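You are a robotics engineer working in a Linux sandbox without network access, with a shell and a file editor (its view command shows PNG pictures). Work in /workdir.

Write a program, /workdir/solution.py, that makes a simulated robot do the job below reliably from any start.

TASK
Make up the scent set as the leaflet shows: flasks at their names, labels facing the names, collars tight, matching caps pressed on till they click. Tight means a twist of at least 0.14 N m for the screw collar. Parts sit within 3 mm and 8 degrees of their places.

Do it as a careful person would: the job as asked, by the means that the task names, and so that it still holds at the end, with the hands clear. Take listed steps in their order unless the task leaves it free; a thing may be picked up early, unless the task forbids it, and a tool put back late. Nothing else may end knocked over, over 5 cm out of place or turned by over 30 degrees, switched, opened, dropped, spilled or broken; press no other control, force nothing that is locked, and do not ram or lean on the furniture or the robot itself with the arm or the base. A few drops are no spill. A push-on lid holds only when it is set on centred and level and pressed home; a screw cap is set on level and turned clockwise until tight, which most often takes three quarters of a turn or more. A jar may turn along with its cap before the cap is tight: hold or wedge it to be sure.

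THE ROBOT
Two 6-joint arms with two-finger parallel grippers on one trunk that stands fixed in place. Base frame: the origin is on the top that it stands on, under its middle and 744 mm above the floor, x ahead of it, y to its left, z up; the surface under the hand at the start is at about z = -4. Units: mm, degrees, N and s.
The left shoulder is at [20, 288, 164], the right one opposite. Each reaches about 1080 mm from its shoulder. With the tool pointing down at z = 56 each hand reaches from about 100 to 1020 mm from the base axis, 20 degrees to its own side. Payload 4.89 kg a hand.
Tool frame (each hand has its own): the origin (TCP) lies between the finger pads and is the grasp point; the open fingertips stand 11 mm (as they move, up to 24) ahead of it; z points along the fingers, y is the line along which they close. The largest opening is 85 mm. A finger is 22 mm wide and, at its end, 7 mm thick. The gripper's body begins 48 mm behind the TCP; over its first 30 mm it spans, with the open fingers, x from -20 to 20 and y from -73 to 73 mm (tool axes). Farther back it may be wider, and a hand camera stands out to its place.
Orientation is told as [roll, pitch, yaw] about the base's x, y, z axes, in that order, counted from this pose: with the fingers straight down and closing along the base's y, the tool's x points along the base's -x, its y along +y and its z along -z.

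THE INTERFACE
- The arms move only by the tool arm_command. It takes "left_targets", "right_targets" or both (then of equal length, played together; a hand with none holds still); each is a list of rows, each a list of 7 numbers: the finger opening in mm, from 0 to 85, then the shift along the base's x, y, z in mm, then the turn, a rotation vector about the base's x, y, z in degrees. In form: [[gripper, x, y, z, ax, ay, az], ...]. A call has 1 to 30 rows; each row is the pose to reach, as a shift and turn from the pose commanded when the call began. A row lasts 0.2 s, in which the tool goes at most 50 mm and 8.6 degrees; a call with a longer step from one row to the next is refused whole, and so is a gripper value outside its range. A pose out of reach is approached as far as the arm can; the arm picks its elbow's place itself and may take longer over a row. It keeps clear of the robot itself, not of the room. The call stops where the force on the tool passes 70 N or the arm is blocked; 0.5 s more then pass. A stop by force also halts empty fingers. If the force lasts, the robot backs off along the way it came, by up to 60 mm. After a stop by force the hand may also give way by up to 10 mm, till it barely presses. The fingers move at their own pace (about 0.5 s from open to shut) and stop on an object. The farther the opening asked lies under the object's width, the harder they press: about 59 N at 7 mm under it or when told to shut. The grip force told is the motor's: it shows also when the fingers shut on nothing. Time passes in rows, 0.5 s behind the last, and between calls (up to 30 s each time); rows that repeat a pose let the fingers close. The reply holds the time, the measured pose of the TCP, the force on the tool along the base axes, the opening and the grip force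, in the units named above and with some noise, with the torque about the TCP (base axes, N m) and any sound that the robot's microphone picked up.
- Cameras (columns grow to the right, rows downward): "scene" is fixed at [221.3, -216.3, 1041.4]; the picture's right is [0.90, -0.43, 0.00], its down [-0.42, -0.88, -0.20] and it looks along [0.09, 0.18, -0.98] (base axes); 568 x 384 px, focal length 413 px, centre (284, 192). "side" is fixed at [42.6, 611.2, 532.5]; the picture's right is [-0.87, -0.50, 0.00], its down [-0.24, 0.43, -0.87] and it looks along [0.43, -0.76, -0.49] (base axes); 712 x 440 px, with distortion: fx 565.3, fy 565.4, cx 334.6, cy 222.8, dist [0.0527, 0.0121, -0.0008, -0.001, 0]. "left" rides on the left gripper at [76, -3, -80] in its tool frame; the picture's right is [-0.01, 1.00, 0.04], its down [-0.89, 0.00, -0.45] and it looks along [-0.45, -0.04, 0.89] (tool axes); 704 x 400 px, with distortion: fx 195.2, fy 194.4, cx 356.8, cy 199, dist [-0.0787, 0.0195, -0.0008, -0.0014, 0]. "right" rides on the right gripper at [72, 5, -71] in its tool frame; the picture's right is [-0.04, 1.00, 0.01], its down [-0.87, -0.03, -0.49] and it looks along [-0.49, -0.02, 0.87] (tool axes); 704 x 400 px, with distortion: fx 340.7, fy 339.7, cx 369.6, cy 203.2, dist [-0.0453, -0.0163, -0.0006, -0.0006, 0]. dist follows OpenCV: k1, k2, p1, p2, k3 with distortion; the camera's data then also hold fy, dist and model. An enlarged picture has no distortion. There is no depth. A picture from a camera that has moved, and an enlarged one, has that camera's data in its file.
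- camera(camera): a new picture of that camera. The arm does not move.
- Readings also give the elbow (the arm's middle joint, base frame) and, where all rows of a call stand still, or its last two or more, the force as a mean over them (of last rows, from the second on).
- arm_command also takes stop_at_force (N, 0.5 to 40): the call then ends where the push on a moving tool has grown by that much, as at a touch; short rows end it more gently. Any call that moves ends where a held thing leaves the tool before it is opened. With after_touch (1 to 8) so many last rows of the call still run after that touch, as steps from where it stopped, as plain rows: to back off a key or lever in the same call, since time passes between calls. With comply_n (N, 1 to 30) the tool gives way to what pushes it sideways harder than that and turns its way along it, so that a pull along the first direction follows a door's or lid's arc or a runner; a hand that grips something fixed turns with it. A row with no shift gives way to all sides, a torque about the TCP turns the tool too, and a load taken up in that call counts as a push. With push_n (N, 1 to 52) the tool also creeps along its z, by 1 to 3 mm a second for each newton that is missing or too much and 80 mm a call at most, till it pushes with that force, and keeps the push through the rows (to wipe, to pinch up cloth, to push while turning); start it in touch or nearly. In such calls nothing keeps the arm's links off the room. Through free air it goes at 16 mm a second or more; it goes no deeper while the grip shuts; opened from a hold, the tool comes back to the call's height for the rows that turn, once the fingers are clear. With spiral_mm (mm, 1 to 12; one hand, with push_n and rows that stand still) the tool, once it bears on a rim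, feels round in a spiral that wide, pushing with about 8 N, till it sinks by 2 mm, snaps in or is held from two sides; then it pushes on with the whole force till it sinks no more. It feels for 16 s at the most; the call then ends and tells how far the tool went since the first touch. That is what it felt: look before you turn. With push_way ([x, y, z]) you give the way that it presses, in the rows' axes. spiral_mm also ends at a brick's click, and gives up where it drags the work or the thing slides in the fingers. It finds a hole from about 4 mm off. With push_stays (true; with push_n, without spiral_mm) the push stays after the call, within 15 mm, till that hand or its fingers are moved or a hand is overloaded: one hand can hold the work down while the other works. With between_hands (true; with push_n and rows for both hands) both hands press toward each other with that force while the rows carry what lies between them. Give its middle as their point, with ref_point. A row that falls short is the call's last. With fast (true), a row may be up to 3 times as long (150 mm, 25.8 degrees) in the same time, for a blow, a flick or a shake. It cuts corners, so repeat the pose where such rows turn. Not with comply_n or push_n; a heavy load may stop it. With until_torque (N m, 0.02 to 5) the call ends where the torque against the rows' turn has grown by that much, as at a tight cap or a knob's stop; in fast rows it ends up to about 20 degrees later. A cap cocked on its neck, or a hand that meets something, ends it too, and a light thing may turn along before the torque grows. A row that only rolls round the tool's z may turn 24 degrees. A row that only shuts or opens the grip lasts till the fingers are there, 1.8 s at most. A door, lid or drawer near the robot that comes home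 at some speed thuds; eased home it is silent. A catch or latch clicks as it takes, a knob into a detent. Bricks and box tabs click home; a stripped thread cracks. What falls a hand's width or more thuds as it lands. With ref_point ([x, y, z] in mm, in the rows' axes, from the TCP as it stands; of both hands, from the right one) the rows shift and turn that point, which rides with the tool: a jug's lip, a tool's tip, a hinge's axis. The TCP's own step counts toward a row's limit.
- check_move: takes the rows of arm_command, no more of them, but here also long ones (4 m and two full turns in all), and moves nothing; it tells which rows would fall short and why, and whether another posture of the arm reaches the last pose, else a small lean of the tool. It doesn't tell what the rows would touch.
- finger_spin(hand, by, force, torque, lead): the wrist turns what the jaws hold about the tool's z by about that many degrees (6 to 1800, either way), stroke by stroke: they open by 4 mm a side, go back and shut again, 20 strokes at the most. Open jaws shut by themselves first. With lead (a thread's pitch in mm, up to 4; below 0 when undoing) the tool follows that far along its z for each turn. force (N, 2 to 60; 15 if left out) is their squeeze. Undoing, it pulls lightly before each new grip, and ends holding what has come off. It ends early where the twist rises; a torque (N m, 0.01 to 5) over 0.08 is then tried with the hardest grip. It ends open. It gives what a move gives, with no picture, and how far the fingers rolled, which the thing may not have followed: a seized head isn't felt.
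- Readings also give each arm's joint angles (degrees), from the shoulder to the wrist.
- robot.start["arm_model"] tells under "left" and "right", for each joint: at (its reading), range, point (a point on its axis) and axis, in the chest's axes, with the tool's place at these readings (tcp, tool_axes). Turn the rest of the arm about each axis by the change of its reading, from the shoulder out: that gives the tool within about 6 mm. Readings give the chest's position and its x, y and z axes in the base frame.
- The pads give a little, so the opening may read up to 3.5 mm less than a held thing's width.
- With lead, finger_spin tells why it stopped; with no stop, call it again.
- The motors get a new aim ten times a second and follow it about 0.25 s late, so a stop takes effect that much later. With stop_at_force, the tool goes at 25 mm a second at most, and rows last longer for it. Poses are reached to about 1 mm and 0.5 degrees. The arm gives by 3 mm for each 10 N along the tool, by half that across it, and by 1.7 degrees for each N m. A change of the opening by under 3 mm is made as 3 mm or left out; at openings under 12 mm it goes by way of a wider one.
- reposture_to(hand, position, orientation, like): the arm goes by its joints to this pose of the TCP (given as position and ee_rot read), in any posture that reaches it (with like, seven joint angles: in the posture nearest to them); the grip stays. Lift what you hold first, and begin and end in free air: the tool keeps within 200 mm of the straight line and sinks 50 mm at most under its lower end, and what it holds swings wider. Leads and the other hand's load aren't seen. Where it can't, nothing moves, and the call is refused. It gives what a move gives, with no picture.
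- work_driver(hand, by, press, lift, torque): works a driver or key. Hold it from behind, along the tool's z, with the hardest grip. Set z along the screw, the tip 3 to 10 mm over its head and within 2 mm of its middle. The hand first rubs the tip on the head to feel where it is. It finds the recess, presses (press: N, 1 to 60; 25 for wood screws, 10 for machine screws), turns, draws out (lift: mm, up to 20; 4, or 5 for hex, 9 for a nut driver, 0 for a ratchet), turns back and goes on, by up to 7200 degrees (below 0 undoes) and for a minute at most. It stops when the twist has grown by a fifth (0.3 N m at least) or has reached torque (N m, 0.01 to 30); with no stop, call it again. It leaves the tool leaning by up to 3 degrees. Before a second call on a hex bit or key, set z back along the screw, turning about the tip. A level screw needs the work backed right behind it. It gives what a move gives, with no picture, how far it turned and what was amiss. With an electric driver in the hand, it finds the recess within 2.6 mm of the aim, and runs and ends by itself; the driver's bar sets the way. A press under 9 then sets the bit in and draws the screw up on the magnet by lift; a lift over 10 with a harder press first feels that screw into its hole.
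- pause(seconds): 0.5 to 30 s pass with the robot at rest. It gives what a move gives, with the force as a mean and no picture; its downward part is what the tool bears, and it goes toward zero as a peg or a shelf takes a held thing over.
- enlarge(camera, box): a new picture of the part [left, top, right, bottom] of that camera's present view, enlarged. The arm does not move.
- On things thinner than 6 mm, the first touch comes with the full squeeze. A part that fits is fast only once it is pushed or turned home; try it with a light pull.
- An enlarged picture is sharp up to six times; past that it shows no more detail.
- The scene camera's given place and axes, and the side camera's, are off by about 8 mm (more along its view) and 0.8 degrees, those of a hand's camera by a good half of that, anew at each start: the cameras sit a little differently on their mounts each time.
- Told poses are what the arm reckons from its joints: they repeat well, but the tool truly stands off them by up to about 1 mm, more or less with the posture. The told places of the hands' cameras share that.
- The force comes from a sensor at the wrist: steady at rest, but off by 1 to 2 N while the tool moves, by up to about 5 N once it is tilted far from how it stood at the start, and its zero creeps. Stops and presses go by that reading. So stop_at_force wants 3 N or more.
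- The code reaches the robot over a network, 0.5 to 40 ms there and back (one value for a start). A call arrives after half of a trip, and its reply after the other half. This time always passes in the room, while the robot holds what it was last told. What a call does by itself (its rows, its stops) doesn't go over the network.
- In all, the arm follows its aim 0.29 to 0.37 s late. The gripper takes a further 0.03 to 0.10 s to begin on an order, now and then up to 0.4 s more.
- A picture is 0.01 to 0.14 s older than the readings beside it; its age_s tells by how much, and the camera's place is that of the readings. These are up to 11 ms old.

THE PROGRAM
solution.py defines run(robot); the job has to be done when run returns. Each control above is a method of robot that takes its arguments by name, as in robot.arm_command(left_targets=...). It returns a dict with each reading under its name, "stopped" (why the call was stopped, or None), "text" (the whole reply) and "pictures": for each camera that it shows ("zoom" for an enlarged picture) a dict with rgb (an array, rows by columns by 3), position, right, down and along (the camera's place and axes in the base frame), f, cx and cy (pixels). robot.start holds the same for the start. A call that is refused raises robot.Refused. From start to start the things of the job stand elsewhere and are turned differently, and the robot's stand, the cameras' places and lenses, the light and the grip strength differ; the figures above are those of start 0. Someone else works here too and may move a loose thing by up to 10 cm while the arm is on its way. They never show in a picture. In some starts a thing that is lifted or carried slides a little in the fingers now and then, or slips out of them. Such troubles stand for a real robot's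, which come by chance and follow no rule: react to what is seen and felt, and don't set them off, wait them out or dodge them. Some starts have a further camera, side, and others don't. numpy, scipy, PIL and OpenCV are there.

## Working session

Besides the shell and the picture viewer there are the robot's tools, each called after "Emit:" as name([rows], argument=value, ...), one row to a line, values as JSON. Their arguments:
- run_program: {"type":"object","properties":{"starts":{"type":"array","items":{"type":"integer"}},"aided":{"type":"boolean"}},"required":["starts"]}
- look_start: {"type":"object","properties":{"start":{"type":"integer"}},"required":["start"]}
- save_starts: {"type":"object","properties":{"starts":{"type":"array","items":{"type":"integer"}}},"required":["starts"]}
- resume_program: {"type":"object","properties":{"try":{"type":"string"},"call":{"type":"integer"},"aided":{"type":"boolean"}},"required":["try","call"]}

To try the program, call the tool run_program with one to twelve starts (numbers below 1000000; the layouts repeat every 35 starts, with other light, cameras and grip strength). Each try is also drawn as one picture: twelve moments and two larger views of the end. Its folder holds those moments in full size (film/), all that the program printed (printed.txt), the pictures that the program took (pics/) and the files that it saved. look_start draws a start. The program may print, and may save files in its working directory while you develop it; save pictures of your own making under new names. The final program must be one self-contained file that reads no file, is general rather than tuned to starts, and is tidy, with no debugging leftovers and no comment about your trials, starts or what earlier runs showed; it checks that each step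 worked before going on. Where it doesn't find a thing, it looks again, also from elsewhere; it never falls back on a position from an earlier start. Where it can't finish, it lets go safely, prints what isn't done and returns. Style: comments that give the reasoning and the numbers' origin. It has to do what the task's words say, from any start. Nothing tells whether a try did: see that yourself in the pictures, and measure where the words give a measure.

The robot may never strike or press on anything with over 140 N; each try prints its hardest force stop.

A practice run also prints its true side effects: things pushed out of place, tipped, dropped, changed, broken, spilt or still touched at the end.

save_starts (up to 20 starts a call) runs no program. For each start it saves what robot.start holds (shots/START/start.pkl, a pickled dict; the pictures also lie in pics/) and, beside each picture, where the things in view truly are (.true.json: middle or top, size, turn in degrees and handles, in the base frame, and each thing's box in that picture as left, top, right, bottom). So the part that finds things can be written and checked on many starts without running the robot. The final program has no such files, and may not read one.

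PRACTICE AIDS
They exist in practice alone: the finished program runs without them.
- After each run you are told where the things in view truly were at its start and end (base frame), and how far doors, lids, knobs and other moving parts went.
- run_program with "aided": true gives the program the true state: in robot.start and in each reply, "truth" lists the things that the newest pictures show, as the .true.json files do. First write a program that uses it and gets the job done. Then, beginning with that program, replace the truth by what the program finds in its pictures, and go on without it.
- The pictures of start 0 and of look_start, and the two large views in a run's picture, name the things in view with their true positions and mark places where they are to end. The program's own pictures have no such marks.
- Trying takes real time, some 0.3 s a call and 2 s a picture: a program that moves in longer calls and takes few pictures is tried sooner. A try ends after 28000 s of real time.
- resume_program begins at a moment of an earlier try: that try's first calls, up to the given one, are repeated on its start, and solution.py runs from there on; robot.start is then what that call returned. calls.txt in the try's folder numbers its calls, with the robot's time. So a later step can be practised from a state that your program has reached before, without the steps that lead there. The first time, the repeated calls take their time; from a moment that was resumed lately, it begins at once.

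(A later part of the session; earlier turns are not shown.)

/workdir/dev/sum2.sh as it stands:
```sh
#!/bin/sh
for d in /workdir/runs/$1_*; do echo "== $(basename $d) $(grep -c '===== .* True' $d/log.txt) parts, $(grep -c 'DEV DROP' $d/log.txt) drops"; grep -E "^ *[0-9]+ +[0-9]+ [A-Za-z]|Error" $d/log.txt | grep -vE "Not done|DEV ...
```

Emit:
run_program(starts=[165,166,167,168,169,170,171,172,173], aided=true)

```text
start 165: the program ran to its end; ended at 3457 s after 4398 calls; force stops 0; side effects: none; picture: runs/036_start165/film.png
truly, at the start (base frame, mm): rose flask middle [368.0, 374.0, 23.0], turned -114.0 degrees; spray pump middle [448.0, 268.0, 44.0], turned -75.0 degrees; violet flask middle [271.0, 189.0, 34.0], turned -116.0 degrees; spray pump middle [443.0, 222.0, 44.0], turned -96.0 degrees; lime flask middle [348.0, 180.0, 34.0], turned -61.0 degrees; spray pump middle [438.0, 175.0, 44.0], turned -96.0 degrees; amber flask middle [244.0, 300.0, 34.0], turned 176.0 degrees; spray pump middle [433.0, 129.0, 44.0], turned -96.0 degrees; screw collar middle [227.0, -172.0, 11.0], turned -96.0 degrees; pink flask cap middle [433.0, -239.0, 15.0], turned -30.0 degrees; screw collar middle [220.0, -232.0, 11.0], turned -96.0 degrees; purple flask cap middle [429.0, -171.0, 15.0], turned 168.0 degrees; screw collar middle [332.0, -149.0, 11.0], turned -21.0 degrees; green flask cap middle [361.0, -397.0, 5.0], turned -50.0 degrees; screw collar middle [284.0, -314.0, 11.0], turned 152.0 degrees; orange flask cap middle [357.0, -250.0, 15.0], turned 123.0 degrees
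truly, at the end (base frame, mm): rose flask middle [221.0, 102.0, 33.0], turned -101.0 degrees; spray pump middle [536.0, 261.0, 1.0], turned 59.0 degrees; violet flask middle [209.0, 40.0, 33.0], turned -101.0 degrees; spray pump middle [473.0, 227.0, 61.0], turned -77.0 degrees; lime flask middle [195.0, -34.0, 30.0], turned -101.0 degrees; spray pump middle [475.0, 185.0, 69.0], turned 168.0 degrees; amber flask middle [185.0, -84.0, 33.0], turned -101.0 degrees; spray pump middle [464.0, 135.0, 49.0], turned -171.0 degrees; screw collar middle [131.0, -146.0, 2.0], turned 60.0 degrees; pink flask cap middle [-15.0, -76.0, 3.0], turned -107.0 degrees; screw collar middle [94.0, -142.0, 2.0], turned -33.0 degrees; purple flask cap middle [115.0, -219.0, 3.0], turned -113.0 degrees; screw collar middle [150.0, -171.0, 2.0], turned -27.0 degrees; green flask cap middle [361.0, -397.0, 5.0], turned -50.0 degrees; screw collar middle [36.0, -245.0, 2.0], turned -153.0 degrees; orange flask cap middle [24.0, -176.0, 3.0], turned -132.0 degrees

start 166: the program ran to its end; ended at 1148 s after 1130 calls; force stops 0; side effects: none; picture: runs/036_start166/film.png
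truly, at the start (base frame, mm): rose flask middle [334.0, 216.0, 39.0], turned -109.0 degrees; spray pump middle [451.0, 164.0, 50.0], turned -94.0 degrees; violet flask middle [275.0, 77.0, 39.0], turned -114.0 degrees; spray pump middle [448.0, 117.0, 50.0], turned -94.0 degrees; lime flask middle [353.0, 72.0, 39.0], turned -59.0 degrees; spray pump middle [445.0, 70.0, 50.0], turned -78.0 degrees; amber flask middle [203.0, 218.0, 29.0], turned -67.0 degrees; spray pump middle [441.0, 23.0, 50.0], turned 74.0 degrees; screw collar middle [244.0, -290.0, 16.0], turned -94.0 degrees; pink flask cap middle [339.0, -336.0, 20.0], turned 17.0 degrees; screw collar middle [176.0, -384.0, 6.0], turned 102.0 degrees; purple flask cap middle [404.0, -365.0, 20.0], turned -112.0 degrees; screw collar middle [404.0, -447.0, 16.0], turned 9.0 degrees; green flask cap middle [288.0, -431.0, 20.0], turned 10.0 degrees; screw collar middle [435.0, -287.0, 16.0], turned 111.0 degrees; orange flask cap middle [370.0, -250.0, 20.0], turned 127.0 degrees
truly, at the end (base frame, mm): rose flask middle [291.0, -17.0, 49.0], turned -94.0 degrees; spray pump middle [516.0, 129.0, 7.0], turned 124.0 degrees; violet flask middle [286.0, -81.0, 49.0], turned -94.0 degrees; spray pump middle [277.0, -208.0, 67.0], turned -64.0 degrees; lime flask middle [281.0, -144.0, 49.0], turned -94.0 degrees; spray pump middle [291.0, -17.0, 67.0], turned -96.0 degrees; amber flask middle [277.0, -209.0, 49.0], turned -94.0 degrees; spray pump middle [441.0, 23.0, 50.0], turned 74.0 degrees; screw collar middle [244.0, -290.0, 16.0], turned -94.0 degrees; pink flask cap middle [339.0, -336.0, 20.0], turned 17.0 degrees; screw collar middle [176.0, -384.0, 6.0], turned 102.0 degrees; purple flask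 cap middle [404.0, -365.0, 20.0], turned -112.0 degrees; screw collar middle [404.0, -447.0, 16.0], turned 9.0 degrees; green flask cap middle [288.0, -431.0, 20.0], turned 10.0 degrees; screw collar middle [435.0, -287.0, 16.0], turned 111.0 degrees; orange flask cap middle [370.0, -250.0, 20.0], turned 127.0 degrees

start 167: the program ran to its end; ended at 1064 s after 1178 calls; force stops 0; side effects: none; picture: runs/036_start167/film.png
truly, at the start (base frame, mm): rose flask middle [307.0, 491.0, 25.0], turned -57.0 degrees; spray pump middle [396.0, 413.0, 45.0], turned -85.0 degrees; violet flask middle [239.0, 301.0, 35.0], turned -105.0 degrees; spray pump middle [400.0, 367.0, 45.0], turned 102.0 degrees; lime flask middle [315.0, 309.0, 35.0], turned -50.0 degrees; spray pump middle [404.0, 321.0, 45.0], turned -85.0 degrees; amber flask middle [187.0, 384.0, 35.0], turned -126.0 degrees; spray pump middle [408.0, 275.0, 45.0], turned -85.0 degrees; screw collar middle [267.0, -58.0, 13.0], turned -85.0 degrees; pink flask cap middle [394.0, 68.0, 17.0], turned -47.0 degrees; screw collar middle [215.0, -163.0, 3.0], turned -164.0 degrees; purple flask cap middle [473.0, -47.0, 17.0], turned -29.0 degrees; screw collar middle [332.0, -52.0, 13.0], turned -85.0 degrees; green flask cap middle [403.0, -208.0, 17.0], turned -177.0 degrees; screw collar middle [337.0, -112.0, 13.0], turned -85.0 degrees; orange flask cap middle [402.0, -105.0, 17.0], turned 15.0 degrees
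truly, at the end (base frame, mm): rose flask middle [269.0, 213.0, 44.0], turned -85.0 degrees; spray pump middle [274.0, 150.0, 62.0], turned 80.0 degrees; violet flask middle [275.0, 150.0, 44.0], turned -85.0 degrees; spray pump middle [287.0, 26.0, 62.0], turned 131.0 degrees; lime flask middle [281.0, 88.0, 44.0], turned -85.0 degrees; spray pump middle [269.0, 212.0, 62.0], turned 34.0 degrees; amber flask middle [287.0, 25.0, 44.0], turned -85.0 degrees; spray pump middle [281.0, 89.0, 62.0], turned -117.0 degrees; screw collar middle [267.0, -58.0, 13.0], turned -85.0 degrees; pink flask cap middle [394.0, 68.0, 17.0], turned -46.0 degrees; screw collar middle [215.0, -163.0, 3.0], turned -164.0 degrees; purple flask cap middle [473.0, -47.0, 17.0], turned -29.0 degrees; screw collar middle [332.0, -52.0, 13.0], turned -85.0 degrees; green flask cap middle [403.0, -208.0, 17.0], turned -177.0 degrees; screw collar middle [337.0, -112.0, 13.0], turned -85.0 degrees; orange flask cap middle [402.0, -105.0, 17.0], turned 15.0 degrees

start 168: the program ran to its end; ended at 1250 s after 1311 calls; force stops 0; side effects: none; picture: runs/036_start168/film.png
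truly, at the start (base frame, mm): rose flask middle [357.0, 313.0, 44.0], turned 165.0 degrees; spray pump middle [476.0, 318.0, 54.0], turned -96.0 degrees; violet flask middle [290.0, 236.0, 44.0], turned -116.0 degrees; spray pump middle [470.0, 269.0, 54.0], turned 39.0 degrees; lime flask middle [370.0, 227.0, 44.0], turned -61.0 degrees; spray pump middle [465.0, 221.0, 54.0], turned 97.0 degrees; amber flask middle [194.0, 307.0, 33.0], turned 78.0 degrees; spray pump middle [459.0, 172.0, 54.0], turned 129.0 degrees; screw collar middle [243.0, -141.0, 20.0], turned -96.0 degrees; pink flask cap middle [270.0, -225.0, 24.0], turned 90.0 degrees; screw collar middle [468.0, -55.0, 20.0], turned -174.0 degrees; purple flask cap middle [256.0, -270.0, 24.0], turned -81.0 degrees; screw collar middle [310.0, -149.0, 20.0], turned -96.0 degrees; green flask cap middle [350.0, -114.0, 24.0], turned -132.0 degrees; screw collar middle [382.0, -298.0, 20.0], turned -177.0 degrees; orange flask cap middle [400.0, -202.0, 24.0], turned 93.0 degrees
truly, at the end (base frame, mm): rose flask middle [98.0, 176.0, 43.0], turned -92.0 degrees; spray pump middle [494.0, 318.0, 77.0], turned -92.0 degrees; violet flask middle [97.0, 110.0, 43.0], turned -92.0 degrees; spray pump middle [481.0, 264.0, 54.0], turned 7.0 degrees; lime flask middle [411.0, 28.0, 44.0], turned -167.0 degrees; spray pump middle [474.0, 216.0, 54.0], turned -52.0 degrees; amber flask middle [194.0, 307.0, 33.0], turned 78.0 degrees; spray pump middle [469.0, 169.0, 54.0], turned 68.0 degrees; screw collar middle [107.0, -121.0, 9.0], turned -95.0 degrees; pink flask cap middle [83.0, -191.0, 12.0], turned 80.0 degrees; screw collar middle [145.0, -32.0, 9.0], turned -12.0 degrees; purple flask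 cap middle [2.0, -208.0, 12.0], turned 82.0 degrees; screw collar middle [133.0, -120.0, 11.0], turned -167.0 degrees; green flask cap middle [129.0, -78.0, 12.0], turned 74.0 degrees; screw collar middle [43.0, -272.0, 9.0], turned -165.0 degrees; orange flask cap middle [126.0, -220.0, 14.0], turned 90.0 degrees

start 169: the program ran to its end; ended at 2159 s after 1996 calls; force stops 0; side effects: none; picture: runs/036_start169/film.png
truly, at the start (base frame, mm): rose flask middle [348.0, 207.0, 38.0], turned 128.0 degrees; spray pump middle [468.0, 133.0, 48.0], turned -3.0 degrees; violet flask middle [283.0, 51.0, 38.0], turned -116.0 degrees; spray pump middle [463.0, 85.0, 48.0], turned -96.0 degrees; lime flask middle [363.0, 42.0, 38.0], turned -61.0 degrees; spray pump middle [457.0, 36.0, 48.0], turned -16.0 degrees; amber flask middle [226.0, 182.0, 27.0], turned -115.0 degrees; spray pump middle [452.0, -12.0, 48.0], turned -96.0 degrees; screw collar middle [236.0, -325.0, 14.0], turned -96.0 degrees; pink flask cap middle [298.0, -438.0, 18.0], turned -15.0 degrees; screw collar middle [200.0, -440.0, 14.0], turned -119.0 degrees; purple flask cap middle [385.0, -456.0, 18.0], turned -93.0 degrees; screw collar middle [303.0, -332.0, 14.0], turned -96.0 degrees; green flask cap middle [357.0, -193.0, 18.0], turned -147.0 degrees; screw collar middle [296.0, -395.0, 14.0], turned -96.0 degrees; orange flask cap middle [348.0, -335.0, 18.0], turned 33.0 degrees
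truly, at the end (base frame, mm): rose flask middle [299.0, -46.0, 47.0], turned -97.0 degrees; spray pump middle [276.0, -242.0, 66.0], turned 54.0 degrees; violet flask middle [292.0, -112.0, 47.0], turned -97.0 degrees; spray pump middle [291.0, -111.0, 66.0], turned 51.0 degrees; lime flask middle [284.0, -177.0, 47.0], turned -97.0 degrees; spray pump middle [299.0, -47.0, 66.0], turned 42.0 degrees; amber flask middle [276.0, -242.0, 47.0], turned -97.0 degrees; spray pump middle [455.0, -12.0, 48.0], turned -112.0 degrees; screw collar middle [233.0, -324.0, 14.0], turned -97.0 degrees; pink flask cap middle [318.0, -429.0, 17.0], turned -88.0 degrees; screw collar middle [195.0, -439.0, 14.0], turned -120.0 degrees; purple flask cap middle [390.0, -442.0, 17.0], turned -85.0 degrees; screw collar middle [288.0, -332.0, 14.0], turned -102.0 degrees; green flask cap middle [355.0, -193.0, 18.0], turned -150.0 degrees; screw collar middle [280.0, -394.0, 14.0], turned -98.0 degrees; orange flask cap middle [362.0, -340.0, 17.0], turned 79.0 degrees

start 170: the program ran to its end; ended at 1601 s after 1500 calls; force stops 0; side effects: none; picture: runs/036_start170/film.png
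truly, at the start (base frame, mm): rose flask middle [342.0, 264.0, 40.0], turned 94.0 degrees; spray pump middle [458.0, 252.0, 50.0], turned -94.0 degrees; violet flask middle [283.0, 164.0, 40.0], turned -114.0 degrees; spray pump middle [455.0, 205.0, 50.0], turned -170.0 degrees; lime flask middle [361.0, 159.0, 40.0], turned -59.0 degrees; spray pump middle [452.0, 158.0, 50.0], turned 143.0 degrees; amber flask middle [191.0, 313.0, 29.0], turned -29.0 degrees; spray pump middle [449.0, 111.0, 50.0], turned -45.0 degrees; screw collar middle [254.0, -203.0, 17.0], turned -94.0 degrees; pink flask cap middle [406.0, -179.0, 21.0], turned -11.0 degrees; screw collar middle [381.0, -349.0, 17.0], turned 74.0 degrees; purple flask cap middle [336.0, -314.0, 21.0], turned 73.0 degrees; screw collar middle [320.0, -207.0, 17.0], turned -94.0 degrees; green flask cap middle [383.0, -292.0, 21.0], turned -56.0 degrees; screw collar middle [290.0, -295.0, 17.0], turned -164.0 degrees; orange flask cap middle [408.0, -104.0, 21.0], turned -128.0 degrees
truly, at the end (base frame, mm): rose flask middle [297.0, 70.0, 49.0], turned -93.0 degrees; spray pump middle [292.0, 6.0, 67.0], turned -108.0 degrees; violet flask middle [292.0, 6.0, 49.0], turned -93.0 degrees; spray pump middle [289.0, -57.0, 67.0], turned 30.0 degrees; lime flask middle [289.0, -57.0, 49.0], turned -93.0 degrees; spray pump middle [297.0, 69.0, 67.0], turned 88.0 degrees; amber flask middle [286.0, -122.0, 49.0], turned -93.0 degrees; spray pump middle [286.0, -122.0, 67.0], turned 176.0 degrees; screw collar middle [253.0, -202.0, 17.0], turned -93.0 degrees; pink flask cap middle [405.0, -178.0, 21.0], turned -11.0 degrees; screw collar middle [380.0, -347.0, 17.0], turned 74.0 degrees; purple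 flask cap middle [335.0, -313.0, 21.0], turned 74.0 degrees; screw collar middle [319.0, -206.0, 17.0], turned -93.0 degrees; green flask cap middle [382.0, -290.0, 21.0], turned -55.0 degrees; screw collar middle [289.0, -294.0, 17.0], turned -164.0 degrees; orange flask cap middle [407.0, -103.0, 21.0], turned -127.0 degrees

start 171: the program ran to its end; ended at 1327 s after 3009 calls; force stops 0; side effects: none; picture: runs/036_start171/film.png
truly, at the start (base frame, mm): rose flask middle [262.0, 504.0, 10.0], turned -170.0 degrees; spray pump middle [419.0, 419.0, 49.0], turned 47.0 degrees; violet flask middle [156.0, 379.0, 27.0], turned -71.0 degrees; spray pump middle [423.0, 371.0, 49.0], turned -85.0 degrees; lime flask middle [334.0, 310.0, 38.0], turned -50.0 degrees; spray pump middle [427.0, 323.0, 49.0], turned 129.0 degrees; amber flask middle [214.0, 407.0, 38.0], turned 22.0 degrees; spray pump middle [430.0, 275.0, 49.0], turned -85.0 degrees; screw collar middle [280.0, -71.0, 15.0], turned -85.0 degrees; pink flask cap middle [442.0, -164.0, 19.0], turned 106.0 degrees; screw collar middle [433.0, 78.0, 15.0], turned 85.0 degrees; purple flask cap middle [278.0, -168.0, 19.0], turned 103.0 degrees; screw collar middle [347.0, -65.0, 15.0], turned -85.0 degrees; green flask cap middle [424.0, -105.0, 19.0], turned -174.0 degrees; screw collar middle [352.0, -128.0, 15.0], turned -85.0 degrees; orange flask cap middle [391.0, 54.0, 19.0], turned -121.0 degrees
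truly, at the end (base frame, mm): rose flask middle [285.0, 212.0, 48.0], turned -85.0 degrees; spray pump middle [299.0, 16.0, 66.0], turned -116.0 degrees; violet flask middle [156.0, 379.0, 27.0], turned -71.0 degrees; spray pump middle [296.0, 82.0, 66.0], turned -85.0 degrees; lime flask middle [295.0, 81.0, 48.0], turned -85.0 degrees; spray pump middle [285.0, 211.0, 66.0], turned 5.0 degrees; amber flask middle [301.0, 16.0, 48.0], turned -85.0 degrees; spray pump middle [430.0, 275.0, 49.0], turned -85.0 degrees; screw collar middle [280.0, -71.0, 15.0], turned -85.0 degrees; pink flask cap middle [442.0, -164.0, 19.0], turned 106.0 degrees; screw collar middle [433.0, 78.0, 15.0], turned 85.0 degrees; purple flask cap middle [278.0, -168.0, 19.0], turned 103.0 degrees; screw collar middle [347.0, -65.0, 15.0], turned -85.0 degrees; green flask cap middle [424.0, -105.0, 19.0], turned -174.0 degrees; screw collar middle [352.0, -128.0, 15.0], turned -85.0 degrees; orange flask cap middle [391.0, 54.0, 19.0], turned -121.0 degrees

start 172: the program ran to its end; ended at 1286 s after 1275 calls; force stops 0; side effects: none; picture: runs/036_start172/film.png
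truly, at the start (base frame, mm): rose flask middle [363.0, 409.0, 34.0], turned -8.0 degrees; spray pump middle [460.0, 316.0, 55.0], turned -96.0 degrees; violet flask middle [273.0, 232.0, 45.0], turned -116.0 degrees; spray pump middle [455.0, 267.0, 55.0], turned -93.0 degrees; lime flask middle [354.0, 223.0, 45.0], turned -61.0 degrees; spray pump middle [449.0, 218.0, 55.0], turned -96.0 degrees; amber flask middle [259.0, 374.0, 45.0], turned -140.0 degrees; spray pump middle [444.0, 169.0, 55.0], turned -149.0 degrees; screw collar middle [227.0, -149.0, 21.0], turned -96.0 degrees; pink flask cap middle [325.0, -321.0, 25.0], turned -93.0 degrees; screw collar middle [352.0, -96.0, 21.0], turned 90.0 degrees; purple flask cap middle [322.0, -171.0, 25.0], turned -52.0 degrees; screw collar middle [377.0, -212.0, 21.0], turned -45.0 degrees; green flask cap middle [229.0, -260.0, 25.0], turned -128.0 degrees; screw collar middle [288.0, -219.0, 21.0], turned -96.0 degrees; orange flask cap middle [426.0, -145.0, 25.0], turned 26.0 degrees
truly, at the end (base frame, mm): rose flask middle [286.0, 133.0, 54.0], turned -96.0 degrees; spray pump middle [271.0, 2.0, 73.0], turned 55.0 degrees; violet flask middle [278.0, 67.0, 54.0], turned -96.0 degrees; spray pump middle [279.0, 67.0, 73.0], turned 23.0 degrees; lime flask middle [271.0, 1.0, 54.0], turned -96.0 degrees; spray pump middle [285.0, 134.0, 73.0], turned -81.0 degrees; amber flask middle [264.0, -66.0, 54.0], turned -96.0 degrees; spray pump middle [264.0, -66.0, 73.0], turned 136.0 degrees; screw collar middle [227.0, -149.0, 21.0], turned -96.0 degrees; pink flask cap middle [325.0, -321.0, 25.0], turned -93.0 degrees; screw collar middle [352.0, -96.0, 21.0], turned 90.0 degrees; purple flask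 cap middle [322.0, -171.0, 25.0], turned -52.0 degrees; screw collar middle [377.0, -212.0, 21.0], turned -45.0 degrees; green flask cap middle [229.0, -260.0, 25.0], turned -128.0 degrees; screw collar middle [288.0, -219.0, 21.0], turned -96.0 degrees; orange flask cap middle [426.0, -145.0, 25.0], turned 26.0 degrees

start 173: the program ran to its end; ended at 1349 s after 1386 calls; force stops 0; side effects: none; picture: runs/036_start173/film.png
truly, at the start (base frame, mm): rose flask middle [249.0, 450.0, 41.0], turned 81.0 degrees; spray pump middle [448.0, 413.0, 51.0], turned -22.0 degrees; violet flask middle [280.0, 309.0, 41.0], turned -109.0 degrees; spray pump middle [449.0, 366.0, 51.0], turned -139.0 degrees; lime flask middle [358.0, 311.0, 41.0], turned -54.0 degrees; spray pump middle [450.0, 318.0, 51.0], turned -89.0 degrees; amber flask middle [390.0, 471.0, 41.0], turned -90.0 degrees; spray pump middle [452.0, 271.0, 51.0], turned -139.0 degrees; screw collar middle [285.0, -61.0, 18.0], turned -89.0 degrees; pink flask cap middle [488.0, -12.0, 22.0], turned -128.0 degrees; screw collar middle [286.0, -123.0, 18.0], turned -89.0 degrees; purple flask cap middle [417.0, -127.0, 22.0], turned 126.0 degrees; screw collar middle [351.0, -59.0, 18.0], turned -89.0 degrees; green flask cap middle [432.0, -226.0, 22.0], turned -174.0 degrees; screw collar middle [343.0, -139.0, 18.0], turned 61.0 degrees; orange flask cap middle [450.0, 37.0, 22.0], turned -11.0 degrees
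truly, at the end (base frame, mm): rose flask middle [305.0, 217.0, 50.0], turned -88.0 degrees; spray pump middle [405.0, 368.0, 18.0], turned -173.0 degrees; violet flask middle [306.0, 152.0, 50.0], turned -89.0 degrees; spray pump middle [305.0, 152.0, 68.0], turned 76.0 degrees; lime flask middle [308.0, 88.0, 50.0], turned -89.0 degrees; spray pump middle [305.0, 217.0, 68.0], turned 0.0 degrees; amber flask middle [310.0, 23.0, 50.0], turned -89.0 degrees; spray pump middle [310.0, 24.0, 68.0], turned -139.0 degrees; screw collar middle [285.0, -61.0, 18.0], turned -89.0 degrees; pink flask cap middle [488.0, -12.0, 22.0], turned -128.0 degrees; screw collar middle [286.0, -123.0, 18.0], turned -89.0 degrees; purple flask cap middle [417.0, -127.0, 22.0], turned 126.0 degrees; screw collar middle [351.0, -59.0, 18.0], turned -89.0 degrees; green flask cap middle [432.0, -226.0, 22.0], turned -174.0 degrees; screw collar middle [343.0, -139.0, 18.0], turned 61.0 degrees; orange flask cap middle [450.0, 37.0, 22.0], turned -11.0 degrees
```

```bash
cd /workdir && cat src/*.py > solution.py; dev/sum2.sh 036
```

```text
== 036_start165 3 parts, 4 drops
218  rose flask: the hand met something on its way down to the flask
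576  lime flask: the tray is no longer where it was
739  lime flask: the tray was not found
1015  amber flask: the tray was not found
1201  amber flask: the flask does not go in
1296  amber flask: the flask is not seen in its place
1606  rose pump: the left arm finds no pump
1750  violet pump: the tray is no longer where it was
== 036_start166 6 parts, 6 drops
658  violet pump: the left hand can't get at the pump
734  lime pump: the left hand can't get at the pump
885  violet pump: the hand met something on its way down to the pump
917  violet pump: the left hand can't get at the pump
939  lime pump: the left hand can't get at the pump
979  violet pump: the right hand can't get at the pump
1004  lime pump: the right hand can't get at the pump
1072  violet pump: the hand met something on its way down to the pump
== 036_start167 8 parts, 6 drops
139  rose flask: the left hand can't get at the flask
== 036_start168 2 parts, 3 drops
215  rose flask: the fingers, 0 mm apart, don't hold the flask
668  lime flask: the tray is no longer where it was
700  lime flask: the tray was not found
807  amber flask: the tray was not found
956  rose pump: the tray was not found
1107  violet pump: the tray was not found
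1249  VERDICT [('rose flask', 0, [-204.0, 37.0, -10.0], 0), ('spray pump', 0, [167.0, 30.0
== 036_start169 7 parts, 6 drops
799  lime pump: the hand met something on its way down to the pump
898  lime pump: the left arm fell short of its aim
1140  lime pump: the hand met something on its way down to the pump
1416  lime pump: the pump has shifted
1617  amber pump: the left hand gets no grasp that will fit the pump
1941  amber pump: the hand met something on its way down to the pump
2158  VERDICT [('spray pump', 2, [8.0, 65.0, 0.0], 0)] worst 65.3 tray moved d[2.9 0.8 0.0
== 036_start170 8 parts, 6 drops
189  violet flask: the flask is not seen in its place
256  violet flask: the left arm stopped in row 5 (left hand): the held thing left the tool
968  rose pump: the left arm fell short of its aim
== 036_start171 6 parts, 4 drops
330  violet flask: the hand met something on its way down to the flask
372  violet flask: the left hand can't get at the flask
802  violet flask: the right hand can't get at the flask
845  violet flask: the left hand can't get at the flask
964  rose pump: the left hand can't get at the pump
1062  lime pump: the left hand can't get at the pump
1327  VERDICT [('violet flask', 1, [-134.0, 232.0, -20.0], 0), ('spray pump', 1, [-5.0, 64
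== 036_start172 8 parts, 6 drops
161  rose flask: the hand met something on its way down to the flask
920  violet pump: the pump can't be made out in the hand
== 036_start173 7 parts, 6 drops
946  lime pump: the left hand can't get at the pump
1041  lime pump: the hand met something on its way down to the pump
1254  lime pump: the left hand can't get at the pump
1291  lime pump: the right hand can't get at the pump
1334  lime pump: the left hand can't get at the pump
1348  VERDICT [('spray pump', 2, [2.0, -64.0, 1.0], 0)] worst 63.5 tray moved d[0.1 0.1 0.
```

```bash
cd /workdir && ls && wc -l src/*.py solution.py && ls runs | tail -12 && cat dev/seg.sh dev/sum2.sh dev/sum.sh dev/mk.sh && cat dev/drop2.py
```

```text
dev
pics
runs
shots
solution.py
src
start0
   107 src/a_head.py
   319 src/b_view.py
   229 src/c_arm.py
    86 src/d_parts.py
   263 src/e_see.py
   102 src/f_grasp.py
   203 src/g_bench.py
   414 src/h_job.py
  1723 solution.py
  3446 total
035_start171
035_start172
035_start173
036_start165
036_start166
036_start167
036_start168
036_start169
036_start170
036_start171
036_start172
036_start173
#!/bin/sh
# seg.sh run start from to : log lines between two clock values
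awk -v a=$3 -v b=$4 '$1>=a && $1<=b' /workdir/runs/$1_start$2/log.txt | sed "s/{'stop_at_force': 5} //; s/  */ /g" | cut -c1-${5:-170}
#!/bin/sh
for d in /workdir/runs/$1_*; do echo "== $(basename $d) $(grep -c '===== .* True' $d/log.txt) parts, $(grep -c 'DEV DROP' $d/log.txt) drops"; grep -E "^ *[0-9]+ +[0-9]+ [A-Za-z]|Error" $d/log.txt | grep -vE "Not done|DEV DROP|VERDICT OK" | awk '{$2="";print}' | cut -c1-90 | awk '{k=$0;sub(/^[0-9]+/,"",k)} k!=p{print} {p=k}' | head -${2:-8}; done
#!/bin/sh
# summary of a run's logs
for d in /workdir/runs/$1_*; do echo "== $(basename $d) $(grep -c '===== .* True' $d/log.txt) parts $(grep -o 'real [0-9]*' $d/log.txt | tail -1)"; grep -E "^ *[0-9]+ +[0-9]+ [A-Za-z]|Error|left the|spiral|thud|crack|MISS" $d/log.txt | grep -v "Not done" | cut -c1-${2:-170} | head -${3:-14}; done
#!/bin/sh
cd /workdir && cat src/*.py dev/hooks.py $@ > solution.py && python -m py_compile solution.py && (python -m pyflakes solution.py 2>/dev/null; true) && rm -rf __pycache__

# practice only: let parts fall on the way, to exercise the recovery
_ins=Job.insert;DROP={};RNG=[None]
def _insert(self,kind,pocket,over):
    if RNG[0] is None:
        RNG[0]=np.random.default_rng(int(abs(self.tray[1,3])*1000))
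        for k,n in zip(STEPS,(3,3)):
            for p in RNG[0].permutation(4)[:n]: DROP[k,int(p)]=1
    if DROP.pop((kind,pocket),0):
        a=self.arm;legs=a.legs(a.routes(over,self.carrying(kind,self.held))[0]);steps=[s for l in legs for s in l]
        k=int(min(RNG[0].integers(3,7),len(steps)-1));steps=steps[:k+2]
        rows=a.rows(steps)
        for r in rows[k:]: r[0]=a.width+10
        a.read(a.robot.arm_command(**{a.side+'_targets':rows}));a.aim=a.tool;a.opening=0;a.play([a.aim]*5)
        raise Failed('DEV DROP at %s'%a.position)
    return _ins(self,kind,pocket,over)
Job.insert=_insert
STEPS=STEPS[:2]
```

```bash
cd /workdir && cat src/h_job.py
```

```text
# ---------------------------------------------------------------- the job

TIGHT = 0.3    # N m: twice the 0.14 asked for, and a third of what the thread bears at least
PITCH = 2.0    # of the collar's thread: it sinks 5 mm in two and a half turns
PRESS = 60.0   # a push fit takes up to 49 N, and the arm stops by itself at 70 N
LOOK_GAP = 32  # from this high, the hand's camera sees past a held part to its place
MISHAPS = 7    # after so many, a part is given up


class Job(Bench):
    """Picks the parts up and fits them."""

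    def __init__(self, robot):
        super().__init__(robot)
        self.held = None  # the held part's frame in the tool's frame
        self.tried, self.blocked = [], []  # the grasps so far, and those that met something
        self.origins = {}  # by (kind, pocket): the frame at which a part was last at rest
        self.mishaps, self.done = Counter(), []

    def holding_at(self, frame, held):
        """The tool's pose that has the held part at this frame."""
        return rigid(frame) @ inverse(rigid(held))

    def carrying(self, kind, held):
        """The TCP's height at which a held part passes over everything on the table."""
        return self.cruising + max(length(apply(held, kind.shape.points)).max() - tip_ahead(0), 0)

    def way_in(self, kind, pocket, held):
        """The tool's pose over the pocket, or None. Only a flask has to face one way."""
        over = self.place_of(pocket, kind.entry + LOOK_GAP)
        tools = [self.holding_at(over @ pose(axes=turn(UP * yaw)), held)
                 for yaw in ([0] if kind is FLASK else range(0, 360, 15))]
        for tool in sorted(tools, key=lambda tool: abs(self.arm.wrist_angle(tool))):
            home = shifted(tool, -UP * (kind.entry + LOOK_GAP - kind.touch))
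            clear = abs(tool[:3, 2] @ self.tray[:3, 1]) < 0.3  # not leaning over the neighbours
            if clear and self.arm.can_reach(tool, self.carrying(kind, held), home):
                return tool
        return None

    def way_aside(self, kind, frame, grasp, room):
        """The tool's pose that sets the part down on a free piece of the mat or table, upright
        if this grasp allows it, and else lying so that the next grasp will."""
        arm, held = self.arm, inverse(grasp) @ frame
        upright = slant_of(grasp, frame) < STEEPEST
        flat = unit(np.cross(grasp[:3, 1], UP))
        axis = UP if upright else flat * np.sign(grasp[:3, 0] @ frame[:3, 2] * grasp[:3, 0] @ flat)
        rests = pose(axes=turn(swing(frame[:3, 2], axis)) @ frame[:3, :3])
        rests = shifted(rests, -apply(rests, UP * kind.heart) * [1, 1, 0]
                        - UP * lowest(kind.shape, rests))
        next_holds = [(awkwardness(kind, tool, rests), inverse(tool) @ rests)
                      for tool in grasps(kind, rests)
                      if slant_of(tool, rests) < (5 if upright else 40)]
        least = min(cost for cost, _ in next_holds)
        next_holds = [hold for cost, hold in next_holds if cost < least + 1]
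        spots = apply(self.floor, box_corners(range(0, 160, 10), range(-260, 261, 10), [0]))
        gaps = np.where(arm.radius(spots) > 290, room.clearance(spots), -99)
        frames = []
        while len(frames) < 100 and gaps.max() > 28:
            spot = spots[gaps.argmax()]
            gaps[length(spots - spot) < 45] = -99
            frames += [pose(spot, turn(UP * yaw)) @ rests for yaw in range(0, 360, 20)]
        options = []
        for resting in frames:
            tool, *nexts = (self.holding_at(resting, hold) for hold in (held, *next_holds))
            costs = room.costs(arm, [tool, *nexts], resting)
            options.append((costs[0] + costs[1:].min() + abs(arm.wrist_angle(tool)) / 200,
                            tool, nexts[costs[1:].argmin()]))
        for cost, tool, then in sorted(options, key=lambda option: option[0])[:40]:
            if (cost < 12 and arm.can_reach(then, self.cruising)
                    and arm.can_reach(tool, self.carrying(kind, held))):
                return tool
        return None

    def plan(self, kind, pocket, frame, facing, room, crowding):
        """A grasp, where it takes the part, and whether that is to the pocket. crowding is the
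        highest of the room's costs that will do.

        A part that lies, or stands so near the arm's foot that only a leaning hand gets at
        it, is first set down elsewhere. A pump can't stand, and goes in from a leaning hand.
        """
        arm, options = self.arm, []
        tools = grasps(kind, frame, shallow=underfoot(arm, kind, frame))
        nearing = [arm.climb(tool, tool[2, 3] + 30)[1] for tool in tools]
        costs = np.maximum(room.costs(arm, tools, frame), room.costs(arm, nearing, frame))
        for tool, cost in zip(tools, costs):
            if cost > crowding or any(likeness(tool, other) > 1 for other in self.blocked):
                continue
            slant, awkward = slant_of(tool, frame), awkwardness(kind, tool, frame)
            direct = slant < STEEPEST if kind is PUMP else facing and slant < 6 and awkward < 2
            cost += 0 if direct else 8 if slant < STEEPEST else 16
            cost += awkward + slant / 20 + abs(arm.wrist_angle(tool)) / 200
            cost += 5 * sum(likeness(tool, other) for other in self.tried)
            options.append((cost, tool, direct))
        for _, tool, direct in sorted(options, key=lambda option: option[0]):
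            arm.grip(opening_for(arm, kind, tool, frame))
            if arm.can_reach(tool, self.cruising):
                arm.grip(kind.width)
                target = (self.way_in(kind, pocket, inverse(tool) @ frame) if direct
                          else self.way_aside(kind, frame, tool, room))
                if target is not None:
                    return tool, target, direct
        raise BeyondArm(f"the {arm.side} hand can't get at the {kind.name}")

    def picture_of(self, *things):
        points = np.vstack([apply(frame, shape.points) for shape, frame in things])
        return self.arm.picture(np.vstack([points + 8, points - 8]))

    def holds(self, kind):
        """The pads give by up to 3.5 mm, and a pump's body is 3 mm thinner than its head.
        A part may be held askew, a flask by its corners."""
        width = kind.width * self.scale
        return width - 6 < self.arm.width < width * (1.45 if kind is FLASK else 1.3)

    def check_hold(self, kind):
        if not self.holds(kind):
            raise Failed(f"the fingers, {self.arm.width:.0f} mm apart, don't hold the {kind.name}")

    def pick(self, kind, frame, grasp):
        arm, shape = self.arm, showing(kind, frame)
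        fingertips = apply(grasp, np.vstack(finger_pieces(kind.width)))[:, 2].min()
        top = max(apply(frame, shape.points)[:, 2].max(), self.floor[2, 3] + 35)
        arm.grip(opening_for(arm, kind, grasp, frame))
        arm.go(grasp, self.cruising, short=max(top + 45 - fingertips, LIFT))
        # Someone may have moved it since it was seen.
        view = self.picture_of((shape, frame)).behind(self.contents())
        if length((locate(view, kind.name, shape, frame) - frame)[:3, 3]) > 2.5:
            raise Failed(f"the {kind.name} has shifted")
        # A fingertip may land on a rim beside the part. That will do once it is past the middle.
        if arm.feel(arm.above(grasp), grasp, pace=4) > kind.width / 3:
            self.blocked.append(grasp)
            raise Failed(f"the hand met something on its way down to the {kind.name}")
        arm.grip(0)
        self.check_hold(kind)
        # Its height is still known, so this one view places it in the hand.
        view = self.picture_of((shape, frame)).behind(self.contents())
        support, seen = fit([view], shape, frame, [2, 2, 0, 0, 0, 0, 0])
        self.held = inverse(arm.tool) @ (seen if support > 0.5 else frame)

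    def release(self):
        """Open just enough, and go up from the part."""
        self.held = None
        if self.arm.opening == 0:
            self.arm.grip(self.arm.width + 11)
        self.arm.move(*self.arm.climb(self.arm.aim, self.cruising + 15))

    def set_down(self, kind, pocket, tool):
        self.arm.go(tool, self.carrying(kind, self.held), short=LIFT + 20)
        self.check_hold(kind)
        if self.arm.feel(self.arm.above(tool), shifted(tool, UP * 10), pace=5) < 2:
            self.arm.feel(shifted(tool, -UP * 14), pace=1.5)  # the table is 11 mm under the mat
        self.origins[kind, pocket] = self.arm.tool @ self.held
        self.release()

    def see_in_hand(self, view, kind):
        """Between flat pads a part can turn about the closing line, and slide. One view hardly
        tells which way it has slid, so that is taken to be mainly downward."""
        tool = self.arm.tool
        pads = pose(apply(tool, [0, 0, 15]), turn(UP * heading_of(tool[:3, 1])))
        support, frame = fit_nearby([view], kind.shape, tool @ self.held,
                                    [0.3, 0.15, 4, 4, 0.3, 0, 0], each_way(0, 0, 6, 12), about=pads)
        if support < 0.5:
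            raise Failed(f"the {kind.name} can't be made out in the hand")
        self.held = inverse(tool) @ frame

    def see_pocket(self, view, pocket):
        """Place the tray anew, for it is loose. Gives the view, minding what hides the pocket's
        parts, and the frame of its floor."""
        self.tray = locate(view.behind(self.contents()), "tray", TRAY, self.tray)
        return view.behind(self.contents(pocket) + [(TRAY, self.tray)]), self.place_of(pocket, 0)

    def see_work(self, view, kind, pocket):
        """A frame on the pocket's floor, on the axis along which the part has to come down.

        The pocket shows best, but what stands in it has a millimetre of play. Bare glass and a
        bare pump show less well, so for them the middle between the two is taken.
        """
        view, place = self.see_pocket(view, pocket)
        if kind is FLASK:
            return place
        if kind is COLLAR:
            seen = locate(view, "pump", PUMP_HEAD, place @ pose(UP * PUMP.seat))
        else:
            seen = locate(view, "flask", stack_under(kind), place)
        return shifted(place, (seen - place)[:3, 3] * [1, 1, 0] / (1 if kind is CAP else 2))

    def line_up(self, kind, pocket):
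        """Look at the held part and its place together, till the one is upright over the other.
        Gives the tool's pose that has the part at rest there."""
        arm = self.arm
        for _ in range(4):
            self.check_hold(kind)
            view = self.picture_of((kind.shape, arm.tool @ self.held),
                                   (ROUND_POCKET, self.place_of(pocket, 0)))
            self.see_in_hand(view, kind)
            part = arm.tool @ self.held
            work = self.see_work(view.behind([(kind.shape, part)]), kind, pocket)
            axes = work[:3, :3] if kind is FLASK else turn(swing(part[:3, 2], UP)) @ part[:3, :3]
            over, rest = (self.holding_at(pose(apply(work, UP * height), axes), self.held)
                          for height in (kind.entry + LOOK_GAP, kind.touch))
            if length(over[:3, 3] - arm.position) < 6 and angle_between(part[:3, 2], UP) < 4:
                return rest
            arm.move(over)
        raise Failed(f"the {kind.name} does not come to hang over its place")

    def insert(self, kind, pocket, over):
        """Lower the held part into its place. Where it lands on a rim, try again a little aside:
        the tries lie like a sunflower's seeds, which cover a disc evenly."""
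        arm = self.arm
        arm.go(over, self.carrying(kind, self.held))
        gap = depth = (kind.entry - kind.touch) * self.scale
        entered = 8  # no rim is lower than this, but for the neck's under a collar or a cap
        for attempt in range(10):
            aside = level(137.5 * attempt) * np.sqrt(attempt) / 2
            if gap > entered:
                rest = self.line_up(kind, pocket)
                arm.move(shifted(rest, aside + UP * (depth + 8)))
            else:  # lifted any farther, it might take the flask along
                arm.move(shifted(arm.aim, UP * 2), shifted(rest, aside + UP * (gap + 2)))
            gap = arm.feel(shifted(rest, aside - UP * 3), pace=1.5) - 3
            self.check_hold(kind)
            if gap < (2.8 if kind in (COLLAR, CAP) else entered):
                return
            if gap > entered:
                arm.move(shifted(arm.aim, UP * (depth + LOOK_GAP - gap)))
        if gap > entered:
            raise Failed(f"the {kind.name} does not go in")

    def bring(self, kind, pocket, crowding):
        """Fetch a part and lower it into its place. It is still held at the end."""
        tint = {PUMP: "pale", COLLAR: "gold"}.get(kind, self.scents[pocket])
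        for _ in range(4):
            frame, facing, room = self.find(kind, tint, self.origins.get((kind, pocket)))
            self.origins[kind, pocket] = frame
            grasp, target, direct = self.plan(kind, pocket, frame, facing, room, crowding)
            self.tried.append(grasp)
            self.pick(kind, frame, grasp)
            if direct:
                return self.insert(kind, pocket, target)
            self.set_down(kind, pocket, target)
        raise BeyondArm(f"the {self.arm.side} hand gets no grasp that will fit the {kind.name}")

    def straight_down(self, fingertips, opening):
        """The tool's pose with its fingertips at this point, and its wrist free to turn."""
        tool = pose(fingertips + UP * tip_ahead(opening), TOOL_DOWN)
        return pose(tool[:3, 3], self.arm.middle_axes(tool))

    def tighten(self, pocket):
        """Take the collar anew, on the neck's axis, spin it down and give it its last twist.

        The square pocket keeps the flask from turning along. The light tray holds the thread's
        friction (0.03 N m) by itself, and the last twist while it is pressed down.
        """
        arm = self.arm
        # Fingertips 6 mm up the collar stay off the flask's shoulder, which would pass for tight.
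        tool = self.straight_down(apply(self.inspect(COLLAR, pocket), UP * 6), COLLAR.width)
        opening = COLLAR.width + 2 * SPARE
        arm.grip(opening)
        arm.go(tool, self.cruising, short=40)
        if arm.feel(tool, pace=4) > 2:
            raise Failed("the hand met something on its way down to the collar")
        for _ in range(5):  # a spin ends after about three turns, whether it is down or not
            spin = arm.read(arm.robot.finger_spin(hand=arm.side, by=1400, force=10, torque=0.06,
                                                  lead=PITCH))
            arm.aim = arm.tool
            if not spin["stopped"]:
                continue
            arm.move(pose(arm.position, tool[:3, :3]))
            arm.grip(0)
            self.check_hold(COLLAR)
            arm.play([arm.aim] * 5, push_n=20)
            clockwise = [arm.aim @ pose(axes=turn(UP * angle)) for angle in range(2, 61, 2)]
            twist = arm.play(clockwise, push_n=20, until_torque=TIGHT)
            on_collar = pose(arm.position, tool[:3, :3])
            arm.grip(opening)
            if "torque grew" in str(twist["stopped"]):
                return self.release()
            arm.move(on_collar)
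        raise Failed("the collar has not come tight")

    def press(self, pocket):
        """Press the cap home: in the grip, which keeps it level, else with shut fingertips."""
        arm = self.arm
        if self.held is None:
            tool = self.straight_down(apply(self.inspect(CAP, pocket), UP * CAP.top), 0)
            arm.grip(0)
            arm.go(tool, self.cruising + 20, short=12)
            if arm.feel(shifted(tool, -UP * 5), pace=1.5) < 1:
                raise Failed("the cap is not felt")
        slipped = arm.position[2] - 6
        for _ in range(15):
            if "snap" in arm.heard or arm.force[2] > PRESS or arm.position[2] < slipped:
                break
            # The arm gives by 0.3 mm a newton along the tool, and by half that across it.
            # Following the sideways force keeps the cap from binding.
            down = min(0.3 * (PRESS + 3 - arm.force[2]), 3)
            arm.play([shifted(arm.aim, [*arm.force[:2] * 0.15, -down])] * 2)
        arm.play([arm.tool])  # ease off before the fingers open
        self.release()
        if "snap" not in arm.heard:
            raise Failed("the cap has not clicked")

    def see_fitted(self, kind, pocket):
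        """The frame of a part on its place, with its height measured against what is under it."""
        middle = pose(UP * (kind.touch + kind.seat) / 2)
        place = self.place_of(pocket, 0)
        view = self.picture_of((ROUND_POCKET, place), (kind.shape, place @ middle))
        view, base = self.see_pocket(view, pocket)
        if kind is not FLASK:
            below = view.behind([(kind.shape, base @ middle)])
            base = locate(below, "flask", stack_under(kind), base)
        play, height = 1.5 * (kind in (FLASK, PUMP)), 3 * (kind is not FLASK)
        support, frame = fit_nearby([view], showing(kind, base), base @ middle,
                                    [play, play, height, 0, 0, play, 0],
                                    each_way(0, 0, height) + each_way(0, 0, 2.5 * height))
        if support < 0.55:
            raise Failed(f"the {kind.name} is not seen in its place")
        if kind is FLASK and not bears_label([view], frame):
            raise Failed("the label is not seen to face the name")
        return frame

    def inspect(self, kind, pocket):
        """Look at a fitted part from the names' side. If it isn't there, it is loose again."""
        headings = heading_of(self.tray[:3, 0]) + np.array([0, 30, -30, 55, -55, 15, -15])
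        trouble = Failed(f"the {kind.name} can't be got into view")
        for _ in range(2):
            middle = self.place_of(pocket, 55)[:3, 3]
            for _ in itertools.islice(self.viewpoints(middle, headings), 2):
                try:
                    return self.see_fitted(kind, pocket)
                except Failed as seen:
                    trouble = seen
            self.search_tray(height_play=0)
        self.fitted.remove((kind, pocket))
        self.origins[kind, pocket] = self.place_of(pocket, kind.touch)
        raise trouble

    def finish(self, kind, pocket):
        """Let go of a part that rests in its place, make it fast, and see that it is home."""
        if kind is CAP:
            self.press(pocket)
        elif self.held is not None:
            self.release()
        if kind is COLLAR:
            self.tighten(pocket)
        proud = self.inspect(kind, pocket)[2, 3] - self.place_of(pocket, kind.seat)[2, 3]
        if proud > 3.5:  # one view tells a height to 3 mm; a loose collar is 4 mm higher or more
            raise Failed(f"the {kind.name} sits {proud:.1f} mm too high")

    def let_go(self, kind, pocket):
        """After a mishap: put back what is still held, and take the hand away. A part that was
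        lost over its place may have fallen home, and inspect() will tell."""
        part = kind, pocket
        if self.held is not None and part not in self.fitted:
            if self.holds(kind):
                with contextlib.suppress(Failed):
                    self.set_down(kind, pocket, self.holding_at(self.origins[part], self.held))
            elif length((self.arm.tool @ self.held - self.place_of(pocket, 0))[:2, 3]) < 30:
                self.fitted.append(part)
        with contextlib.suppress(Failed):
            self.release()
        with contextlib.suppress(Failed):
            self.arm.park()

    def fit_part(self, kind, pocket, arm, crowding):
        """Go on with one part till it is done, is given up, or is beyond this arm."""
        part, arm.heard = (kind, pocket), ""
        while part not in self.done and self.mishaps[part] < MISHAPS:
            try:
                self.use(arm)
                if part not in self.fitted:
                    self.bring(kind, pocket, crowding)
                    self.fitted.append(part)
                self.finish(kind, pocket)
                self.done.append(part)
            except (Failed, arm.robot.Refused) as trouble:
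                print(f"{self.scents[pocket]} {kind.name}: {trouble}")
                self.let_go(kind, pocket)
                if isinstance(trouble, BeyondArm):
                    return
                self.mishaps[part] += 1
                self.overviews = []

    def do_step(self, kind, pockets):
        """One step of the leaflet. Gives the pockets at which it is done.

        Flasks and pumps are laid out to the left of the tray, collars and caps to its right.
        A part that is hard to get at waits till the others are out of its way. Then the far
        arm looks for it too; what that finds but can't fetch goes back to the near one.
        """
        near, far = (self.left, self.right)[::1 if kind in (FLASK, PUMP) else -1]
        for arm, crowding in ((near, 9), (near, 14), (far, 14), (near, 17)):
            self.overviews = []
            for pocket in pockets:
                self.fit_part(kind, pocket, arm, crowding)
        return [pocket for pocket in pockets if (kind, pocket) in self.done]


def run(robot):
    job = Job(robot)
    try:
        for arm in (job.left, job.right):
            arm.park()
        for arm in (job.right, job.left):
            job.use(arm)
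            job.calibrate()
        pockets = range(len(POCKETS))
        for kind in STEPS:  # nothing is built on a part that has failed
            pockets = job.do_step(kind, pockets)
        job.arm.park()
    except (Failed, robot.Refused) as trouble:
        print(f"Stopped: {trouble}")
    for kind, pocket in itertools.product(STEPS, range(len(POCKETS))):
        if (kind, pocket) not in job.done:
            print(f"Not done: the {job.scents[pocket]} {kind.name}")
```

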